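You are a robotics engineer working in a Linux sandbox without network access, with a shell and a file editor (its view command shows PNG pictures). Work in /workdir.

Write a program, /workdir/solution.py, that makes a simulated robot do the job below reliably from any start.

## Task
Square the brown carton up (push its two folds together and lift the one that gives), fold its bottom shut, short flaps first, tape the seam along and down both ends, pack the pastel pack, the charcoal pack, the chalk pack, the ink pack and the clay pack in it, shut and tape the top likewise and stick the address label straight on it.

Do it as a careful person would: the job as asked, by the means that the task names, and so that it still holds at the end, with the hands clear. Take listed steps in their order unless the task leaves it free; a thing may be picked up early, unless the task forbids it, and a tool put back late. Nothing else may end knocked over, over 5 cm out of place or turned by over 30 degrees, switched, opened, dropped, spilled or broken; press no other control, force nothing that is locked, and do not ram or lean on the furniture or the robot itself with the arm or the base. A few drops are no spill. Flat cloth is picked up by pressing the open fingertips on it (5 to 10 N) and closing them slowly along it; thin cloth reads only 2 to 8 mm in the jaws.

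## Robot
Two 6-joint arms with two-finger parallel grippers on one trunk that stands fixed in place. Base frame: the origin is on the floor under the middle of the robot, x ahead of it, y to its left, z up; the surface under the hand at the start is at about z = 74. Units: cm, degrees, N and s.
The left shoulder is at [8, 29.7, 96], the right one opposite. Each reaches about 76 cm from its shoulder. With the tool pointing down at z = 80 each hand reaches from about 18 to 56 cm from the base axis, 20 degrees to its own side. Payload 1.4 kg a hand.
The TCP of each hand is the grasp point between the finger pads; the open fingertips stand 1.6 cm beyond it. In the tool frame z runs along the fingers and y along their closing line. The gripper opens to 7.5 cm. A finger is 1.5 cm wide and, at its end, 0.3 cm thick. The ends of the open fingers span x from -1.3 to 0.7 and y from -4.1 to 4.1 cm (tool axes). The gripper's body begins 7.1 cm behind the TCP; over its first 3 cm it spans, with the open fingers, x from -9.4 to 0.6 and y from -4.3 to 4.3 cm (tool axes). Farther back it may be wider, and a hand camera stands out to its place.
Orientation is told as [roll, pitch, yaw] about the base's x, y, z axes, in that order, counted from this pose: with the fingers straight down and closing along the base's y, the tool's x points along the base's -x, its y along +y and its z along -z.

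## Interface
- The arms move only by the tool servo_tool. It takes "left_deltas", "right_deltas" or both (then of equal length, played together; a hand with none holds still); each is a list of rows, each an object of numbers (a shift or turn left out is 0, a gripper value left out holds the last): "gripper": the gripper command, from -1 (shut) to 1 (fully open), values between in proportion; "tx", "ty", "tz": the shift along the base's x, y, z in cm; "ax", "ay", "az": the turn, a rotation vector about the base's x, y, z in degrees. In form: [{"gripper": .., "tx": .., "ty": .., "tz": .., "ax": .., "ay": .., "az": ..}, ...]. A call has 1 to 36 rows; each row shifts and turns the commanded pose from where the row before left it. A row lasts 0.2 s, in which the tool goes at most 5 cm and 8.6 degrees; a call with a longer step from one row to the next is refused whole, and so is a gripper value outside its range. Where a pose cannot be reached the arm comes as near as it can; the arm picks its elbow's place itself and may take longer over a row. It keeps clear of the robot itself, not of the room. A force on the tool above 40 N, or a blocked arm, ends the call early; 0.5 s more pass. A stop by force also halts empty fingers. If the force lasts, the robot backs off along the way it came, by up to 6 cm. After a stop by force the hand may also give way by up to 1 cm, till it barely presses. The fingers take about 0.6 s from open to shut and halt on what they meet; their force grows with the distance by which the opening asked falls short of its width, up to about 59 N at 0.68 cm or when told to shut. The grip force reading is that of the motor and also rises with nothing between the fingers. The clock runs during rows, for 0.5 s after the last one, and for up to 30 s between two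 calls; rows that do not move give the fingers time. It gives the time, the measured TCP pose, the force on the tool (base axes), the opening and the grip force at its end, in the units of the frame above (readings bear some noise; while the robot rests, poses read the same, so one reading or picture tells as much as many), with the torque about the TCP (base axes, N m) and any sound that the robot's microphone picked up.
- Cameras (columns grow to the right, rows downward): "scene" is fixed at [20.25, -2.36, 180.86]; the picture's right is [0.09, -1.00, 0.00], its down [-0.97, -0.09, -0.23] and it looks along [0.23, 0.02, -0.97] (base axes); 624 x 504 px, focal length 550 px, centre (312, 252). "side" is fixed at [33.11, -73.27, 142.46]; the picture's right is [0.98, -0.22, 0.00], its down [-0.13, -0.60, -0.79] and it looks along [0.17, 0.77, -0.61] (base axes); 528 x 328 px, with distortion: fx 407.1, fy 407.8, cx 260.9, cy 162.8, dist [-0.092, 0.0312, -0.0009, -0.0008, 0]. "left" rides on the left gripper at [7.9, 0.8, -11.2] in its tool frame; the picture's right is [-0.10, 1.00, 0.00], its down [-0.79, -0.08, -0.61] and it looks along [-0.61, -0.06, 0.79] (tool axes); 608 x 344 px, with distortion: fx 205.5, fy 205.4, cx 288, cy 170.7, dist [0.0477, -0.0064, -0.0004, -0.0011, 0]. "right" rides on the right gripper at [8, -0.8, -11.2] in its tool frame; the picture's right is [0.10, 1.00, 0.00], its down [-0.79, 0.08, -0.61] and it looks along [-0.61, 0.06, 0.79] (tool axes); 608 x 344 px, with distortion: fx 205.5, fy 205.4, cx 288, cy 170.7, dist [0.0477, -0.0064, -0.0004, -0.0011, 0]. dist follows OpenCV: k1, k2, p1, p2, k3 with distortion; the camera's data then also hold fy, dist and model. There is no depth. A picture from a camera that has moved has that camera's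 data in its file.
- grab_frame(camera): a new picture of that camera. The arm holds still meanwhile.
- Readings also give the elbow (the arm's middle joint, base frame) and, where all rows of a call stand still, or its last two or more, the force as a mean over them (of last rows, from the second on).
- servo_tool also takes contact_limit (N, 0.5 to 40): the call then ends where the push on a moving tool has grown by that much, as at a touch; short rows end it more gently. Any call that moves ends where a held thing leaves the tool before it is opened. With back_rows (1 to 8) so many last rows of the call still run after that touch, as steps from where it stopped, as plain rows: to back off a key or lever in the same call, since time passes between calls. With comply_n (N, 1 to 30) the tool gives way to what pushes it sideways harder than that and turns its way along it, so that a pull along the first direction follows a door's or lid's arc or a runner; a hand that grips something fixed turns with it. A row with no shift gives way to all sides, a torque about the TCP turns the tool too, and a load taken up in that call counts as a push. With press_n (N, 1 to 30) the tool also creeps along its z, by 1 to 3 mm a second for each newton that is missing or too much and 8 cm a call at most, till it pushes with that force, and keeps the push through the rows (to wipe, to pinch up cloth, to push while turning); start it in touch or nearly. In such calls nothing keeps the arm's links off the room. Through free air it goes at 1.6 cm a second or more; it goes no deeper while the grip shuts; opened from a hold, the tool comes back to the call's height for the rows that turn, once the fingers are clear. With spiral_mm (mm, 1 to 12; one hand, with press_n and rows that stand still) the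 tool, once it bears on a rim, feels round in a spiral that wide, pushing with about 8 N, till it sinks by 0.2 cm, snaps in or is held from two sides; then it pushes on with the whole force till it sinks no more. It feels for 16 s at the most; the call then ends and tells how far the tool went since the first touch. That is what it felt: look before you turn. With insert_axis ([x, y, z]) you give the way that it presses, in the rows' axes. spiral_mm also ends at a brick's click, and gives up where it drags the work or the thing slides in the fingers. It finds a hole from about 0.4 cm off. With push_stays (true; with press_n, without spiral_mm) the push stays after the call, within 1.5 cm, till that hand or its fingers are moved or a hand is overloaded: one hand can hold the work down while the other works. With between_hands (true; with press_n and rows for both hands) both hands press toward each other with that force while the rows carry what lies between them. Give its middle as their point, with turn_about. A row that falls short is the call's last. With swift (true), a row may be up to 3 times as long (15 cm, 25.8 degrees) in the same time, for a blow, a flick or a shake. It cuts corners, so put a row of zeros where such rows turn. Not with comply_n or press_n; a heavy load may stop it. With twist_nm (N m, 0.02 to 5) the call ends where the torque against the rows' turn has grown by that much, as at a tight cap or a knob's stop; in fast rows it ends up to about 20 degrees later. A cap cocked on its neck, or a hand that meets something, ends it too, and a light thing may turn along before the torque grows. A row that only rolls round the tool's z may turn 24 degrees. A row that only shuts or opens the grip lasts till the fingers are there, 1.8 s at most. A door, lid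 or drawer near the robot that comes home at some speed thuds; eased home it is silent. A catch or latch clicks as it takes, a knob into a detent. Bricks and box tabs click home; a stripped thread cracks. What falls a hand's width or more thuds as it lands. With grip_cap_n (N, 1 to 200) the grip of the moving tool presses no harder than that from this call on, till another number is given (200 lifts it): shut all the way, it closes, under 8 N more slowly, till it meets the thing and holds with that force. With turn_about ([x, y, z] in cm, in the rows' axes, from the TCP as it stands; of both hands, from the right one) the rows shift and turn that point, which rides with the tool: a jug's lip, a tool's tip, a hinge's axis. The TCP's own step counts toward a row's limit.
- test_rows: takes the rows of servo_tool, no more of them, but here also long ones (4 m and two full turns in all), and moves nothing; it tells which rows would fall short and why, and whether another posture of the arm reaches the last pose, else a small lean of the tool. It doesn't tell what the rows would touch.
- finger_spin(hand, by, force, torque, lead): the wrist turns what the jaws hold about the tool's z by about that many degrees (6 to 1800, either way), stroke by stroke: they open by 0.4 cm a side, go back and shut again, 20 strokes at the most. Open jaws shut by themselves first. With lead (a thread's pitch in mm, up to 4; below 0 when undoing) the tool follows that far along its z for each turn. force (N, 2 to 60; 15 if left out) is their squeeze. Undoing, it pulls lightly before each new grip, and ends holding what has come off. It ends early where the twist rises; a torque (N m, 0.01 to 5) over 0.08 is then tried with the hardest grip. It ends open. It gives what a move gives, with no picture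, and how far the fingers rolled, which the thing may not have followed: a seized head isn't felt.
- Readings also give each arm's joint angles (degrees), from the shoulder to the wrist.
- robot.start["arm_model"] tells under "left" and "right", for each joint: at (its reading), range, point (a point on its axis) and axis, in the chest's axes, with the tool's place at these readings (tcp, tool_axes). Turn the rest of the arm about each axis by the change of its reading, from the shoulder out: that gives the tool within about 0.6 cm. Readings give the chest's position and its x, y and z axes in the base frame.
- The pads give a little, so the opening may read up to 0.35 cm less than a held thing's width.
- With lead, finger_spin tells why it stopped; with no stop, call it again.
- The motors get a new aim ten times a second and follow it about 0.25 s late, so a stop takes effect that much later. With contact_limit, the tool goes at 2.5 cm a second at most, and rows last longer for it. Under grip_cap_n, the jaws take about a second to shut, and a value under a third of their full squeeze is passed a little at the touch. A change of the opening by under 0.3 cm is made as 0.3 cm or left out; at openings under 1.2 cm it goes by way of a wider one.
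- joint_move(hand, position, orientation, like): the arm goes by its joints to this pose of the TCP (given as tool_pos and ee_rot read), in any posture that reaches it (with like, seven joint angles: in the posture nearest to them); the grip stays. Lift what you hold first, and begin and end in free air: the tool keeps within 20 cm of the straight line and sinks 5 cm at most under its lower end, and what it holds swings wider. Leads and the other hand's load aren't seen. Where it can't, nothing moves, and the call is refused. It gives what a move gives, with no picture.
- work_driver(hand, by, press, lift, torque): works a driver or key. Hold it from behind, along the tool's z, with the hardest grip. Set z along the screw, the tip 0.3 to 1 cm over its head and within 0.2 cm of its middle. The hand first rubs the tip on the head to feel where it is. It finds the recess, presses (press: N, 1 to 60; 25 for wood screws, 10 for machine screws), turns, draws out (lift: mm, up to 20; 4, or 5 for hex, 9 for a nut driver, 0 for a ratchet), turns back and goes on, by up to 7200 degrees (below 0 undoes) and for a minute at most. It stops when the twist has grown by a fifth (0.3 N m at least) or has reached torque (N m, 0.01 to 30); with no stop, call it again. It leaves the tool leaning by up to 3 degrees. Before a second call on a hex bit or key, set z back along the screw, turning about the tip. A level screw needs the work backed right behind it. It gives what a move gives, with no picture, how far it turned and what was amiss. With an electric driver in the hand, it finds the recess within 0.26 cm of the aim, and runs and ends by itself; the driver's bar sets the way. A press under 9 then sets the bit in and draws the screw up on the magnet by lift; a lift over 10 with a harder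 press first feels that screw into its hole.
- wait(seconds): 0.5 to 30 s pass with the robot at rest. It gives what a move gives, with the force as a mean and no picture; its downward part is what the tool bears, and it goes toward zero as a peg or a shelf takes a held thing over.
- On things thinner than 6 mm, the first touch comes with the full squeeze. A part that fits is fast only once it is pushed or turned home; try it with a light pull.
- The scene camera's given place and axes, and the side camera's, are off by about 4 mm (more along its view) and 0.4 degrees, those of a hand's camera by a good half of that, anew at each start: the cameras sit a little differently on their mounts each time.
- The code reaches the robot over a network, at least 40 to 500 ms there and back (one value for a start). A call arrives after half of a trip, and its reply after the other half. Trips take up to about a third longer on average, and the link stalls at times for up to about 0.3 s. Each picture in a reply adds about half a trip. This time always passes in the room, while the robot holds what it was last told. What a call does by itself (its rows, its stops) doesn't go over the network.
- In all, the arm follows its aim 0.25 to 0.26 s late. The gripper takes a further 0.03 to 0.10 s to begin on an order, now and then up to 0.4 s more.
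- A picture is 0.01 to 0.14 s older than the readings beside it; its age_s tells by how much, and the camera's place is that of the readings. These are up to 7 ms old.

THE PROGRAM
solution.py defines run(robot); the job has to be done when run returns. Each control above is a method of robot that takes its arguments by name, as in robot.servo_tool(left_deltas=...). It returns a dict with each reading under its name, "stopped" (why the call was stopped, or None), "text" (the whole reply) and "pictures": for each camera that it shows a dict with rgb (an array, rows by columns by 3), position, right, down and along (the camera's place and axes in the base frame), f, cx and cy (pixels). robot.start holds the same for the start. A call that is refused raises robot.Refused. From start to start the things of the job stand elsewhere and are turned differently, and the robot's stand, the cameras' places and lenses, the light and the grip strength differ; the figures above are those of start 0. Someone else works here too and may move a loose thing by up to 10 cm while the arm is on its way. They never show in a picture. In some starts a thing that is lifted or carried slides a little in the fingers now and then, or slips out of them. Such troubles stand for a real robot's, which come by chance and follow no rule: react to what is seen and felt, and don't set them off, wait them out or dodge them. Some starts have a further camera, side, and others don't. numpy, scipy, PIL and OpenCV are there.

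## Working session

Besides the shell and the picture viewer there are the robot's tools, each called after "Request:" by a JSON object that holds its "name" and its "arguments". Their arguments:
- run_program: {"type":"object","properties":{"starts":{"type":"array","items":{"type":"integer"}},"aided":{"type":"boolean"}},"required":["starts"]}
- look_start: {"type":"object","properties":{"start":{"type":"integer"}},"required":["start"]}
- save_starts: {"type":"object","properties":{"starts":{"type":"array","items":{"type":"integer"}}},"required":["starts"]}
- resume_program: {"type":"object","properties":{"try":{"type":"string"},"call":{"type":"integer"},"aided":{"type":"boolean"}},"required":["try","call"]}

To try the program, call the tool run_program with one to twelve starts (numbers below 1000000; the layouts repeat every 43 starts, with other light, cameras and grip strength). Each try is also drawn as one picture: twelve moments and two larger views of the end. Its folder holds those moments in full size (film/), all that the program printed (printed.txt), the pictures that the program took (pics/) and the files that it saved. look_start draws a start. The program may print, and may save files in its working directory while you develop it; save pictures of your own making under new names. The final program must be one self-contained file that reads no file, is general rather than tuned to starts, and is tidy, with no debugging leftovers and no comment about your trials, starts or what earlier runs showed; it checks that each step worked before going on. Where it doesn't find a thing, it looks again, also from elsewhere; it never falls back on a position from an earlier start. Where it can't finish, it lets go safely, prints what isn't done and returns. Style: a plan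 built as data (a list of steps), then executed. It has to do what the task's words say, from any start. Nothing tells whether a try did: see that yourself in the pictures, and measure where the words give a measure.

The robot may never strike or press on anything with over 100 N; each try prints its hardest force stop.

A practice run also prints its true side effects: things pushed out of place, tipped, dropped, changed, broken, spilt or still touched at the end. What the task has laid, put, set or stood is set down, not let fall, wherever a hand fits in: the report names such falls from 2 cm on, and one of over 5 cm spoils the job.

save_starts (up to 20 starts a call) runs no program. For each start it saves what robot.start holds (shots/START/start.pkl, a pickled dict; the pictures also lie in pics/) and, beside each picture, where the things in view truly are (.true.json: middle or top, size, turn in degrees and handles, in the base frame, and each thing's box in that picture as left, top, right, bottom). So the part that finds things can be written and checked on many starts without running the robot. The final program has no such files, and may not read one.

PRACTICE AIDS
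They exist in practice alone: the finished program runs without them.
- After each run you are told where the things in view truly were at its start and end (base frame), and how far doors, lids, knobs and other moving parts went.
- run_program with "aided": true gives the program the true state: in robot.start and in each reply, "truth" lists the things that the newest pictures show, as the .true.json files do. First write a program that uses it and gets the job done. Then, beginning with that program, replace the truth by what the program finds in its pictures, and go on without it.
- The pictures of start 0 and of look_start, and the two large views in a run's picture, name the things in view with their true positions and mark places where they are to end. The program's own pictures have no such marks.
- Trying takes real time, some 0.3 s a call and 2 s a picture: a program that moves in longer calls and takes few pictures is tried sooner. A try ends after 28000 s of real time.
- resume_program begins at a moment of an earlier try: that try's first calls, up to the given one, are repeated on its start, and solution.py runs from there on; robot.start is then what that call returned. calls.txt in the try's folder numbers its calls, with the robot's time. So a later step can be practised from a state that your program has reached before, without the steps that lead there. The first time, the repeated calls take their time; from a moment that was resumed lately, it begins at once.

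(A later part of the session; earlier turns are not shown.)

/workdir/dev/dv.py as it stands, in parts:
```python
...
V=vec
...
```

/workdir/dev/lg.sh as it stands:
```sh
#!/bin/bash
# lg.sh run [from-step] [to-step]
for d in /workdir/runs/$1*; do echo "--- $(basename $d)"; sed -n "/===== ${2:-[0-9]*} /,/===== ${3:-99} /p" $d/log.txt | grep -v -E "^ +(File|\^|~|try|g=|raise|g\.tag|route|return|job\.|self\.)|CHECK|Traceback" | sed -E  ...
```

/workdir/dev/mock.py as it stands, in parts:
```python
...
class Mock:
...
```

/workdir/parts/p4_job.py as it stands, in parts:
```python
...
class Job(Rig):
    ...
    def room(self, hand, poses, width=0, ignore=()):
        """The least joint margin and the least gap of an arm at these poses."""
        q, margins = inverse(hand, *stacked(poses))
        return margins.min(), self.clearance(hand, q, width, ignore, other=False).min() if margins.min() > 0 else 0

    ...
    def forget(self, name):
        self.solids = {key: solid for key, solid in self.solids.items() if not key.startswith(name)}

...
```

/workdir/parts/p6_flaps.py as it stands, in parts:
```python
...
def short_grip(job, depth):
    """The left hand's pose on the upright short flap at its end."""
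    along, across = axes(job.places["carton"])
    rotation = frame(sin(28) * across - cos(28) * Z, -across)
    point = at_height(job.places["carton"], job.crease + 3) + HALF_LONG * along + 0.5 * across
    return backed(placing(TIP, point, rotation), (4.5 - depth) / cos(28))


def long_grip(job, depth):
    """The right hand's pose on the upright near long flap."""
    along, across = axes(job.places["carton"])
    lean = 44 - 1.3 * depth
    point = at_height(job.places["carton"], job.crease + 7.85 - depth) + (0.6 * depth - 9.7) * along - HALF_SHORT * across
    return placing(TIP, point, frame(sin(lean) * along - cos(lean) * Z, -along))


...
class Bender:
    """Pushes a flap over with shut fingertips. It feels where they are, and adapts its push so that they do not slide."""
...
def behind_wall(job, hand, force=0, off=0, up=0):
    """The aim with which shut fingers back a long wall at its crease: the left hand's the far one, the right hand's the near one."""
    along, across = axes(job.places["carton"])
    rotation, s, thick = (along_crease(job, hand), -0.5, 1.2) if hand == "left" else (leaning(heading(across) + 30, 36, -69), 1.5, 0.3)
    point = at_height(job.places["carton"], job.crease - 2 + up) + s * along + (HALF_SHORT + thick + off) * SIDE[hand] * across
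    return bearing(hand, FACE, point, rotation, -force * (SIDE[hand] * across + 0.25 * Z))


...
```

Request:
{"name": "resume_program", "arguments": {"try": "118_start11", "call": 153, "aided": true}}

```text
start 11: the program ran to its end; ended at 400 s after 46 calls; force stops 0; side effects: none; picture: runs/122_start11/film.png
truly, at the start (base frame, cm): brown carton middle [38.4, 6.7, 74.2], turned -86.0 degrees; pastel pack middle [31.5, 28.0, 75.2], turned -15.0 degrees; brown carton inside top [33.9, 6.3, 81.8], turned -86.0 degrees; charcoal pack middle [62.4, 36.3, 75.1], turned -53.0 degrees; chalk pack middle [42.4, 31.6, 75.4], turned -114.0 degrees; ink pack middle [37.9, 42.0, 76.0], turned 98.0 degrees; clay pack middle [58.3, 21.2, 75.2], turned -64.0 degrees; address label middle [73.9, -13.1, 81.5], turned -82.0 degrees; brown carton front bottom flap middle [29.5, 6.0, 74.2], turned to 0.0 degrees (shut 90.0, open 0.0); brown carton back bottom flap middle [30.7, -9.0, 75.1], turned to 0.0 degrees (shut 90.0, open 0.0); brown carton left bottom flap middle [29.6, 9.5, 74.8], turned to 0.0 degrees (shut 90.0, open 0.0); brown carton left wall middle [38.1, 10.2, 74.8], turned to 2.0 degrees (shut 90.0, open 0.0); brown carton back wall middle [39.5, -8.3, 75.1], turned to 178.0 degrees (shut 90.0, open 0.0); brown carton front top flap middle [47.2, 7.4, 74.2], turned to 0.0 degrees (shut 90.0, open 0.0); brown carton left top flap middle [46.6, 10.8, 74.8], turned to 0.0 degrees (shut 90.0, open 0.0); brown carton back top flap middle [48.4, -7.6, 75.1], turned to 0.0 degrees (shut 90.0, open 0.0)
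truly, at the end (base frame, cm): brown carton middle [44.1, 6.7, 86.6], turned 116.0 degrees; pastel pack middle [31.5, 28.0, 75.2], turned -15.0 degrees; brown carton inside top [37.2, 3.4, 91.1], turned 116.0 degrees; charcoal pack middle [62.4, 36.3, 75.1], turned -53.0 degrees; chalk pack middle [42.4, 31.6, 75.4], turned -114.0 degrees; ink pack middle [37.9, 42.0, 76.0], turned 98.0 degrees; clay pack middle [58.3, 21.2, 75.2], turned -64.0 degrees; address label middle [73.9, -13.1, 81.5], turned -82.0 degrees; brown carton front bottom flap middle [41.4, 5.4, 94.0], turned to 53.0 degrees (shut 90.0, open 0.0); brown carton back bottom flap middle [32.8, 2.0, 94.0], turned to 53.1 degrees (shut 90.0, open 0.0); brown carton back wall middle [30.0, 0.7, 86.6], turned to 92.6 degrees (shut 90.0, open 0.0); brown carton right bottom flap middle [33.7, 10.3, 90.7], turned to 99.9 degrees (shut 90.0, open 0.0); brown carton left bottom flap middle [40.4, -3.0, 90.6], turned to 100.8 degrees (shut 90.0, open 0.0); brown carton front top flap middle [44.1, 6.7, 77.8], turned to -0.1 degrees (shut 90.0, open 0.0); brown carton right wall middle [32.2, 13.8, 86.6], turned to 87.4 degrees (shut 90.0, open 0.0); brown carton left wall middle [41.9, -6.4, 86.6], turned to 87.4 degrees (shut 90.0, open 0.0)
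truly, parts that move: brown carton front bottom flap turns from 90 (shut) to 0 (open) degrees: 0 at the start, -15.4 to 90.6 on the way, 53 at the end; brown carton back bottom flap turns from 90 (shut) to 0 (open) degrees: 0 at the start, -1.8 to 90.6 on the way, 53.1 at the end; brown carton left bottom flap turns from 90 (shut) to 0 (open) degrees: 0 at the start, 0 to 168.1 on the way, 100.8 at the end; brown carton left wall turns from 90 (shut) to 0 (open) degrees: 2 at the start, 2 to 135 on the way, 87.4 at the end; brown carton back wall turns from 90 (shut) to 0 (open) degrees: 178 at the start, 45 to 178 on the way, 92.6 at the end; brown carton front top flap turns from 90 (shut) to 0 (open) degrees: 0 at the start, -0.1 to 2.1 on the way, -0.1 at the end; brown carton left top flap turns from 90 (shut) to 0 (open) degrees: 0 at the start, 0 to 0.2 on the way, 0.2 at the end; brown carton back top flap turns from 90 (shut) to 0 (open) degrees: 0 at the start, 0 to 2.8 on the way, 1.5 at the end
```

```bash
cd /workdir/dev; export OMP_NUM_THREADS=1; cat mock2.py; W=170 ./lg.sh 122_start11 9 99
```

```text
"""kinematic dry run of the whole plan on the saved layouts: least joint margin, gap to solids and to the other arm per step"""
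import dv, inspect
from mock import *
L=pickle.load(open('/workdir/dev/layouts.pkl','rb'))
dv.pushing=lambda h,pose,spot,f: pose
dv.contrast=lambda *a: 1.
dv.find_pack=lambda *a: None; dv.find_label=lambda *a: None
class FV:
    def share(s,*a): return 1,100
class MJob(dv.Job):
    def view(s,camera='scene'): return FV()
    def seek(s,view,name):
        p=s.places[name]
        if name in('tube','carton') and len(p)==3: p=np.r_[p,90]
        s.note(name,p); return True
    def seek_near(s,name): return 0
    def spot(s,h,spot):
        p=dv.Job.spot(s,h,spot); f=inspect.stack()[1].function
        if f=='feel': return p+0.3*Z*np.sign(s.crease+6-p[2])*0
        if f=='tip' and p[2]>83: p=p-2*Y
        if f=='go' and (p-V(*s.work,0))@axes(s.places['carton'])[0]>10.5 and p[2]>s.crease: p=p-3*Z
        if f=='go' and (p-V(*s.work,0))@axes(s.places['carton'])[0]<-12 and p[2]>s.crease+1: p=p+2*axes(s.places['carton'])[0]
        return p
    def grip(s,h,width,**k):
        f=inspect.stack()[1]; s.robot.held[h]=0
        if width==0: s.robot.held[h]={'stand_up':.3,'hold_flap':.3,'take_gun':2.2,'take_label':0}.get(f.function) if f.function!='seize' else PACKS[f.frame.f_locals['name']][1][1]
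        dv.Job.grip(s,h,width,**k)
    def play(s,paths,widths=None,hold=0,**k):
        fn=[f.function for f in inspect.stack()[1:7] if f.function not in('line','follow','shift','settle','grip','go','carry_ends','press','squeeze')]; fn=fn[0] if fn[0]!='travel' else fn[1]+'>'
        n=max(len(p) for p in paths.values()); Q={}
        for h in SIDE:
            P=paths.get(h,[s.aim[h]]); P=P+P[-1:]*(n-len(P)); Q[h]=inverse(h,np.array([p[0] for p in P]),np.array([p[1] for p in P]))
        W={h:(widths or {}).get(h,s.width(h)) for h in SIDE}
        B={h:arm_balls(h,Q[h][0],hand_balls(W[h])) for h in SIDE}
        s.rec('arm',fn,(norm(B['left'][0][:,:,None]-B['right'][0][:,None])-B['left'][1][:,None]-B['right'][1]).min())
        for h in paths:
            s.rec('m'+h[0],fn,Q[h][1].min())
            for name,so in s.solids.items():
                if name in('table','carton') or name.startswith('gun') and fn in('take_gun','put_gun') or name in PACKS and fn in('seize','drag') or name=='feeder' and fn=='take_label': continue
                c,r=arm_balls(h,Q[h][0],np.vstack([hand_balls(W[h]),s.load[h]])); s.rec(name,fn,(block_distance(so,c)-r).min())
        try: return dv.Job.play(s,paths,widths,hold,**k)
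        except dv.Failed:
            for h in paths: s.robot.P[h]=s.aim[h]=paths[h][-1]
            s.reading=s.robot.reply()
    def rec(s,k,fn,v):
        if v<{'arm':1.0 if fn in('nothing',) else 3.5,'ml':1,'mr':1}.get(k,0): key=fn+':'+k.rstrip(' 0126'); s.bad[key]=min(s.bad.get(key,9),round(float(v),1))
def dry(n,first=3,last=99,verbose=False):
    m=Mock(n); g=MJob(m); g.bad={}; g.front,so,P=L[n]; g.solids.update(so); g.forget('things')
    for k,p in P.items(): g.note(k,p.copy())
    g.places['gun home'],g.work=g.places['gun'],dv.choose_work_place(g); g.park(*SIDE); out='%d f%.0f W%s'%(n,g.front,g.work.astype(int))
    for i,(words,step,*args) in list(enumerate(dv.PLAN))[first:last+1]:
        g.bad={}; t=m.t
        try: step(g,*args)
        except dv.Failed as e: g.bad['FAIL']=str(e)[:50]; g.load=dict.fromkeys(SIDE,NO_LOAD)
        if step is dv.pack: g.forget(args[0])
        if verbose: print(i,words,round(m.t-t),g.bad)
        if g.bad: out+=' |%d '%i+' '.join('%s %s'%kv for kv in g.bad.items())
    print(out,'t%d'%m.t,flush=True); return g
if __name__=='__main__':
    a=sys.argv[1:]; last=int(os.environ.get('LAST',99))
    for n in map(int,a): dry(n,last=last,verbose=len(a)==1)
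--- 122_start11
===== 9 fold the bottom's far long flap
[156 t326] seek carton [38.1 4.3 107. 90. ] err [0.3 0.5 1. ] lb101 rb100
[158 t331] seek carton [38.1 4.2 107. 90.1] err [0.3 0.4 1. ] lb101 rb100
[165 t344] far 23 22 5.2 -0.1 8.3 0.0 -0.5 | c [37.2 3.8 86.8] yaw 109 fb23 lb101 rb100
[167 t346] far 32 43 5.1 0.1 8.7 0.2 -0.5 | c [37.1 3.9 86.8] yaw 109 fb44 lb101 rb100
[169 t348] far 53 66 4.9 0.4 7.9 0.2 -0.5 | c [37.2 4. 86.6] yaw 109 fb67 lb101 rb100
[171 t350] far 76 93 6.5 1.0 6.6 0.0 -0.4 | c [37.2 4. 86.6] yaw 109 fb91 lb101 rb100
[174 t358] bent [92.5 6.4 0.9] | c [37.2 4. 86.6] yaw 109 fb91 lb101 rb100
===== 10 fold the bottom's near long flap
[176 t361] seek carton [37.5 4.5 111.7 94.8] err [0.2 0.4 2.7] fb53 lb101 rb100
[178 t365] seek carton [37.4 4.5 111.5 94.6] err [0.2 0.5 2.5] fb53 lb101 rb100
[185 t378] near 23 21 5.5 0.2 8.3 0.0 -0.0 | c [37.1 3.7 86.6] yaw 116 bb24 fb53 lb101 rb100
[187 t380] near 31 32 5.3 0.2 8.9 0.1 -0.0 | c [37.1 3.7 86.6] yaw 116 bb36 fb53 lb101 rb100
[189 t382] near 42 46 5.2 0.2 9.2 0.1 -0.0 | c [37.1 3.7 86.6] yaw 116 bb50 fb53 lb101 rb100
[191 t384] near 56 61 5.1 0.2 9.0 0.2 -0.1 | c [37.1 3.7 86.6] yaw 116 bb63 fb53 lb101 rb100
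[193 t386] near 71 76 5.1 0.4 8.8 0.2 -0.2 | c [37.1 3.7 86.6] yaw 116 bb79 fb53 lb101 rb100
[195 t388] near 86 91 5.3 0.5 8.5 0.1 -0.2 | c [37. 3.7 86.6] yaw 116 bb91 fb53 lb101 rb100
[198 t396] bent [91.2 5.5 0.5] | c [37. 3.7 86.6] yaw 116 bb91 fb53 lb101 rb100
```

```bash
cd /workdir/dev; export OMP_NUM_THREADS=1; cat mock.py; time python3 mock2.py 1 2 3 7 16 30 37 22 2>&1 | cut -c1-900
```

```text
"""kinematic stand-in for the robot: checks row limits, reach and arm-arm gaps"""
from showcol import *
class Mock:
    class Refused(Exception): pass
    def __init__(s,n,pic=None):
        s.S=shot(n); s.start=s.S; g=Rig(s); s.P={h:g.pose(h) for h in SIDE}; s.w={h:7.5 for h in SIDE}; s.t=0; s.pic=pic; s.calls=0; s.min={}; s.held={}; s.job=None; s.notes=[]
    def reply(s,text='',**k):
        r=dict(clock=round(s.t,1),stopped=None,text=text,truth=[],**k)
        for h in SIDE:
            r.update({h+'_tool_pos':list(s.P[h][0]),h+'_ee_rot':list(Rotation.from_matrix(s.P[h][1]@DOWN.T).as_euler('xyz',degrees=True)),h+'_width':max(s.w[h],s.held.get(h,0)),h+'_force':[0,0,0],h+'_finger_force':0})
        return r
    def wait(s,seconds): s.t+=seconds; return s.reply()
    def grab_frame(s,camera):
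        s.t+=0.4; return s.reply(pictures={camera:s.pic if s.pic and camera=='scene' else s.S['pictures'][camera]})
    def servo_tool(s,left_deltas=None,right_deltas=None,**k):
        D={h:d for h,d in(('left',left_deltas),('right',right_deltas)) if d}; n=len(next(iter(D.values()))); assert 1<=n<=36; s.t+=0.8+0.2*n; s.calls+=1
        for i in range(n):
            for h,d in D.items():
                r=d[i]; t=V(r['tx'],r['ty'],r['tz']); a=V(r['ax'],r['ay'],r['az']); assert norm(t)<=5 and norm(a)<=8.6,(t,a)
                P=(s.P[h][0]+t,Rotation.from_rotvec(a,degrees=True).as_matrix()@s.P[h][1]); q,m=inverse(h,*P)
                if m<-0.05: s.notes.append('REACH %s %s q%s'%(h,P[0].round(),q.round())); return s.reply('out of reach')
                s.P[h]=P
                if 'gripper' in r: s.w[h]=(r['gripper']+1)*3.75
        return s.reply()
1 f22 W[40  0] t1040
2 f17 W[40  0] t1022
3 f18 W[40  0] t1051
7 f23 W[40  0] t1056
16 f33 W[42  0] |5 reach_folds:chalk -0.3 buckle:chalk -0.4 lay_down:chalk -0.1 straddle_fold:pastel -0.0 straddle_fold:chalk -0.4 buckle:pastel -0.0 t1035
30 f23 W[40  0] t1087
37 f16 W[40  0] t1070
22 f18 W[40  0] t1057
real	4m42.617s
user	3m48.927s
sys	0m10.318s
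```

```bash
cd /workdir/dev; export OMP_NUM_THREADS=1; cat > t5.py <<'E'
import dv
from mock import *
m=Mock(1); g=dv.Job(m); g.forget('things'); g.front=20
def key(g):
    out={}
    out['sg']=('left',[dv.short_grip(g,d) for d in(-2,4.5)])
    out['lg']=('right',[dv.long_grip(g,d) for d in(-2,4.5)])
    for n in FLAPS:
        b=dv.Bender(g,n); out[n]=(b.hand,[b.aim(0,off=2.7)]+[b.aim(a) for a in range(0,b.until+8,20)])
    for h in SIDE: out['b'+h[0]]=(h,[dv.behind_wall(g,h,0,2.5,3),dv.behind_wall(g,h)])
    return out
dv.pushing=lambda h,pose,spot,f: pose
for crease in(BOTTOM_UP,UPRIGHT):
  g.crease=crease
  for yaw in (80,90,105,120):
    print('crease',crease,'yaw',yaw)
    for x in range(48,31,-4):
        row=''
        for y in range(9,-10,-3):
            g.places['carton']=V(x,y,yaw,90); r={}
            for k,(h,P) in key(g).items():
                j,gap=g.room(h,P,0,('table',)); r[k]=min(j,gap*3 if j>0 else 99)
            k=min(r,key=r.get); row+='%6s%4d '%(k,r[k])
        print(x,row)
E
python3 t5.py
```

```text
crease 91.3 yaw 80
48    far -13    far -13    far -14    far -15    far -17    far -18    far -21 
44    far  -4    far  -4    far  -5    far  -6    far  -8    far -10    far -12 
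40    far   4    far   4    far   3    far   2    far   0    far  -1    far  -4 
36  right  10     bl  10     bl   9     bl   9     bl   8    far   6    far   4 
32  right  11     bl  11     lg  10     lg   9     lg   8     lg   7   near   6 
crease 91.3 yaw 90
48    far  -5    far  -5    far  -5    far  -6    far  -8    far -10    far -12 
44    far   4    far   3    far   3    far   2    far   0    far  -1    far  -3 
40  right   8  right   9     bl   9     bl   9     bl   8    far   7    far   4 
36  right  10  right  10     bl  10     bl  10     bl   9     bl   8     lg   6 
32     sg  11     sg  11     bl  12     bl  11   near  10   near   9     lg   3 
crease 91.3 yaw 105
48  right  -9  right  -7  right  -6     lg  -7     lg -12     lg -16     lg -21 
44  right   0  right   1  right   2     lg   0     lg  -5     lg -10     lg -15 
40  right   7  right   9     lg   9     lg   4     lg  -1     lg  -6     lg -11 
36  right   9  right  10  right  11     lg   7     lg   1     lg  -4     lg -10 
32     sg   8     sg  10   left  12     lg   9     lg   2     lg  -3     lg -10 
crease 91.3 yaw 120
48  right -24     lg -24     lg -28     lg -31     lg -34     lg -37     lg -39 
44     lg -21     lg -25     lg -29     lg -33     lg -36     lg -39     lg -41 
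40     lg -11     lg -13     lg -16     lg -19     lg -23     lg -26     lg -30 
36     lg  -2     lg  -5     lg  -9     lg -13     lg -17     lg -20     lg -24 
32     lg   4     lg   0     lg  -4     lg  -8     lg -13     lg -17     lg -21 
crease 83.9 yaw 80
48    far  -7    far  -7    far  -8    far  -9    far -10    far -12    far -15 
44    far   2    far   2    far   1    far   0    far  -1    far  -3    far  -6 
40  right   8  right   8     bl   9     bl   8    far   7    far   5    far   2 
36     br   6     br   6     br   6     br   6     br   6     br   6     br   6 
32     br   0     br   0     br   0     br   0     br   0     br   0     br   0 
crease 83.9 yaw 90
48    far   1    far   1    far   1    far   0    far  -1    far  -3    far  -6 
44  right   7  right   7  right   8     bl   8    far   7    far   5    far   2 
40  right   7  right   8  right   9     bl   8     bl   8     bl   7     bl   7 
36     br   5     br   5     br   5     br   5     br   5     br   5     br   5 
32     br   0     br   0     br   0     br   0     br   0     br   0     br   0 
crease 83.9 yaw 105
48  right  -1  right   0  right   1  right   2  right   2     lg   1     lg  -2 
44  right   6  right   7  right   7  right   8   left   8     lg   6     lg   1 
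40  right   7  right   8  right   8  right   9     bl   9     bl   8     lg   3 
36     br   5     br   5     br   5     br   5     br   5     br   5     lg   2 
32     br   0     br   0     br   0     br   0     br   0     br   0     br   0 
crease 83.9 yaw 120
48  right -17     lg -17     lg -21     lg -24     lg -27     lg -30     lg -32 
44  right  -8  right  -6     lg  -7     lg  -9     lg -12     lg -16     lg -19 
40  right   0  right   2     lg   1     lg  -2     lg  -5     lg  -8     lg -13 
36     br   5     br   5     br   5     lg   3     lg  -2     lg  -8     lg -14 
32     br   2     br   2     br   2     br   2     lg   0     lg  -7     lg -14 
```

```bash
cd /workdir; grep -h "berth" runs/11[0-9]*/log.txt | cut -c1-140 | tail -32; grep -h "label" runs/11[0-9]*/log.txt | grep -v "=====" | grep -v "seek" | cut -c1-160 | tail; grep -l -i "left the\|slip" runs/*/log.txt runs/*/printed.txt 2>/dev/null | head
```

```text
[470 t783] berth chalk [-0.2 -3.3] | s -0.2 b -3.3 z [76.9, 79.9] yaw 2 tilt 2
[513 t845] berth ink [-0.3  3.8] | s -0.2 b 3.6 z [77.1, 81.1] yaw 1 tilt 0
[557 t908] berth clay [ 0.5 -3.3] | s 0.6 b -3.5 z [79.6, 82.4] yaw -90 tilt 3
[446 t658] berth pastel [-0.3  2.8] | s -0.2 b 2.8 z [75.0, 77.4] yaw 1 tilt 0
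[479 t713] berth charcoal [-1.1 -3. ] | s -1.2 b -2.9 z [74.8, 77.0] yaw 1 tilt 0
[506 t750] berth chalk [-0.3 -3.1] | s -0.4 b -3.2 z [76.9, 79.7] yaw 0 tilt 0
[545 t804] berth ink [0.5 3.8] | s 0.5 b 3.9 z [77.1, 81.1] yaw 4 tilt 0
[575 t845] berth clay [-0.1 -2.4] | s -0.3 b -2.4 z [79.7, 82.1] yaw -87 tilt 0
[816 t1305] label taken 0 17.0 0.0 | s -13.2 b 24.4 z [83.5, 90.6] yaw -81 tilt 42
[823 t1317] label down | s 0.6 b -2.5 z [84.4, 86.5] yaw -1 tilt 2
[844 t1357] label stuck [40.1  1.1 80.7] | s 0.5 b -2.6 z [84.4, 84.5] yaw 0 tilt 0
Could not turn the top to the label: the move was stopped: out of reach
Could not turn the top to the label: the move was stopped: out of reach
runs/089_start0/log.txt
runs/094_start39/log.txt
runs/034_start39/printed.txt
runs/035_start39/printed.txt
runs/036_start39/printed.txt
```

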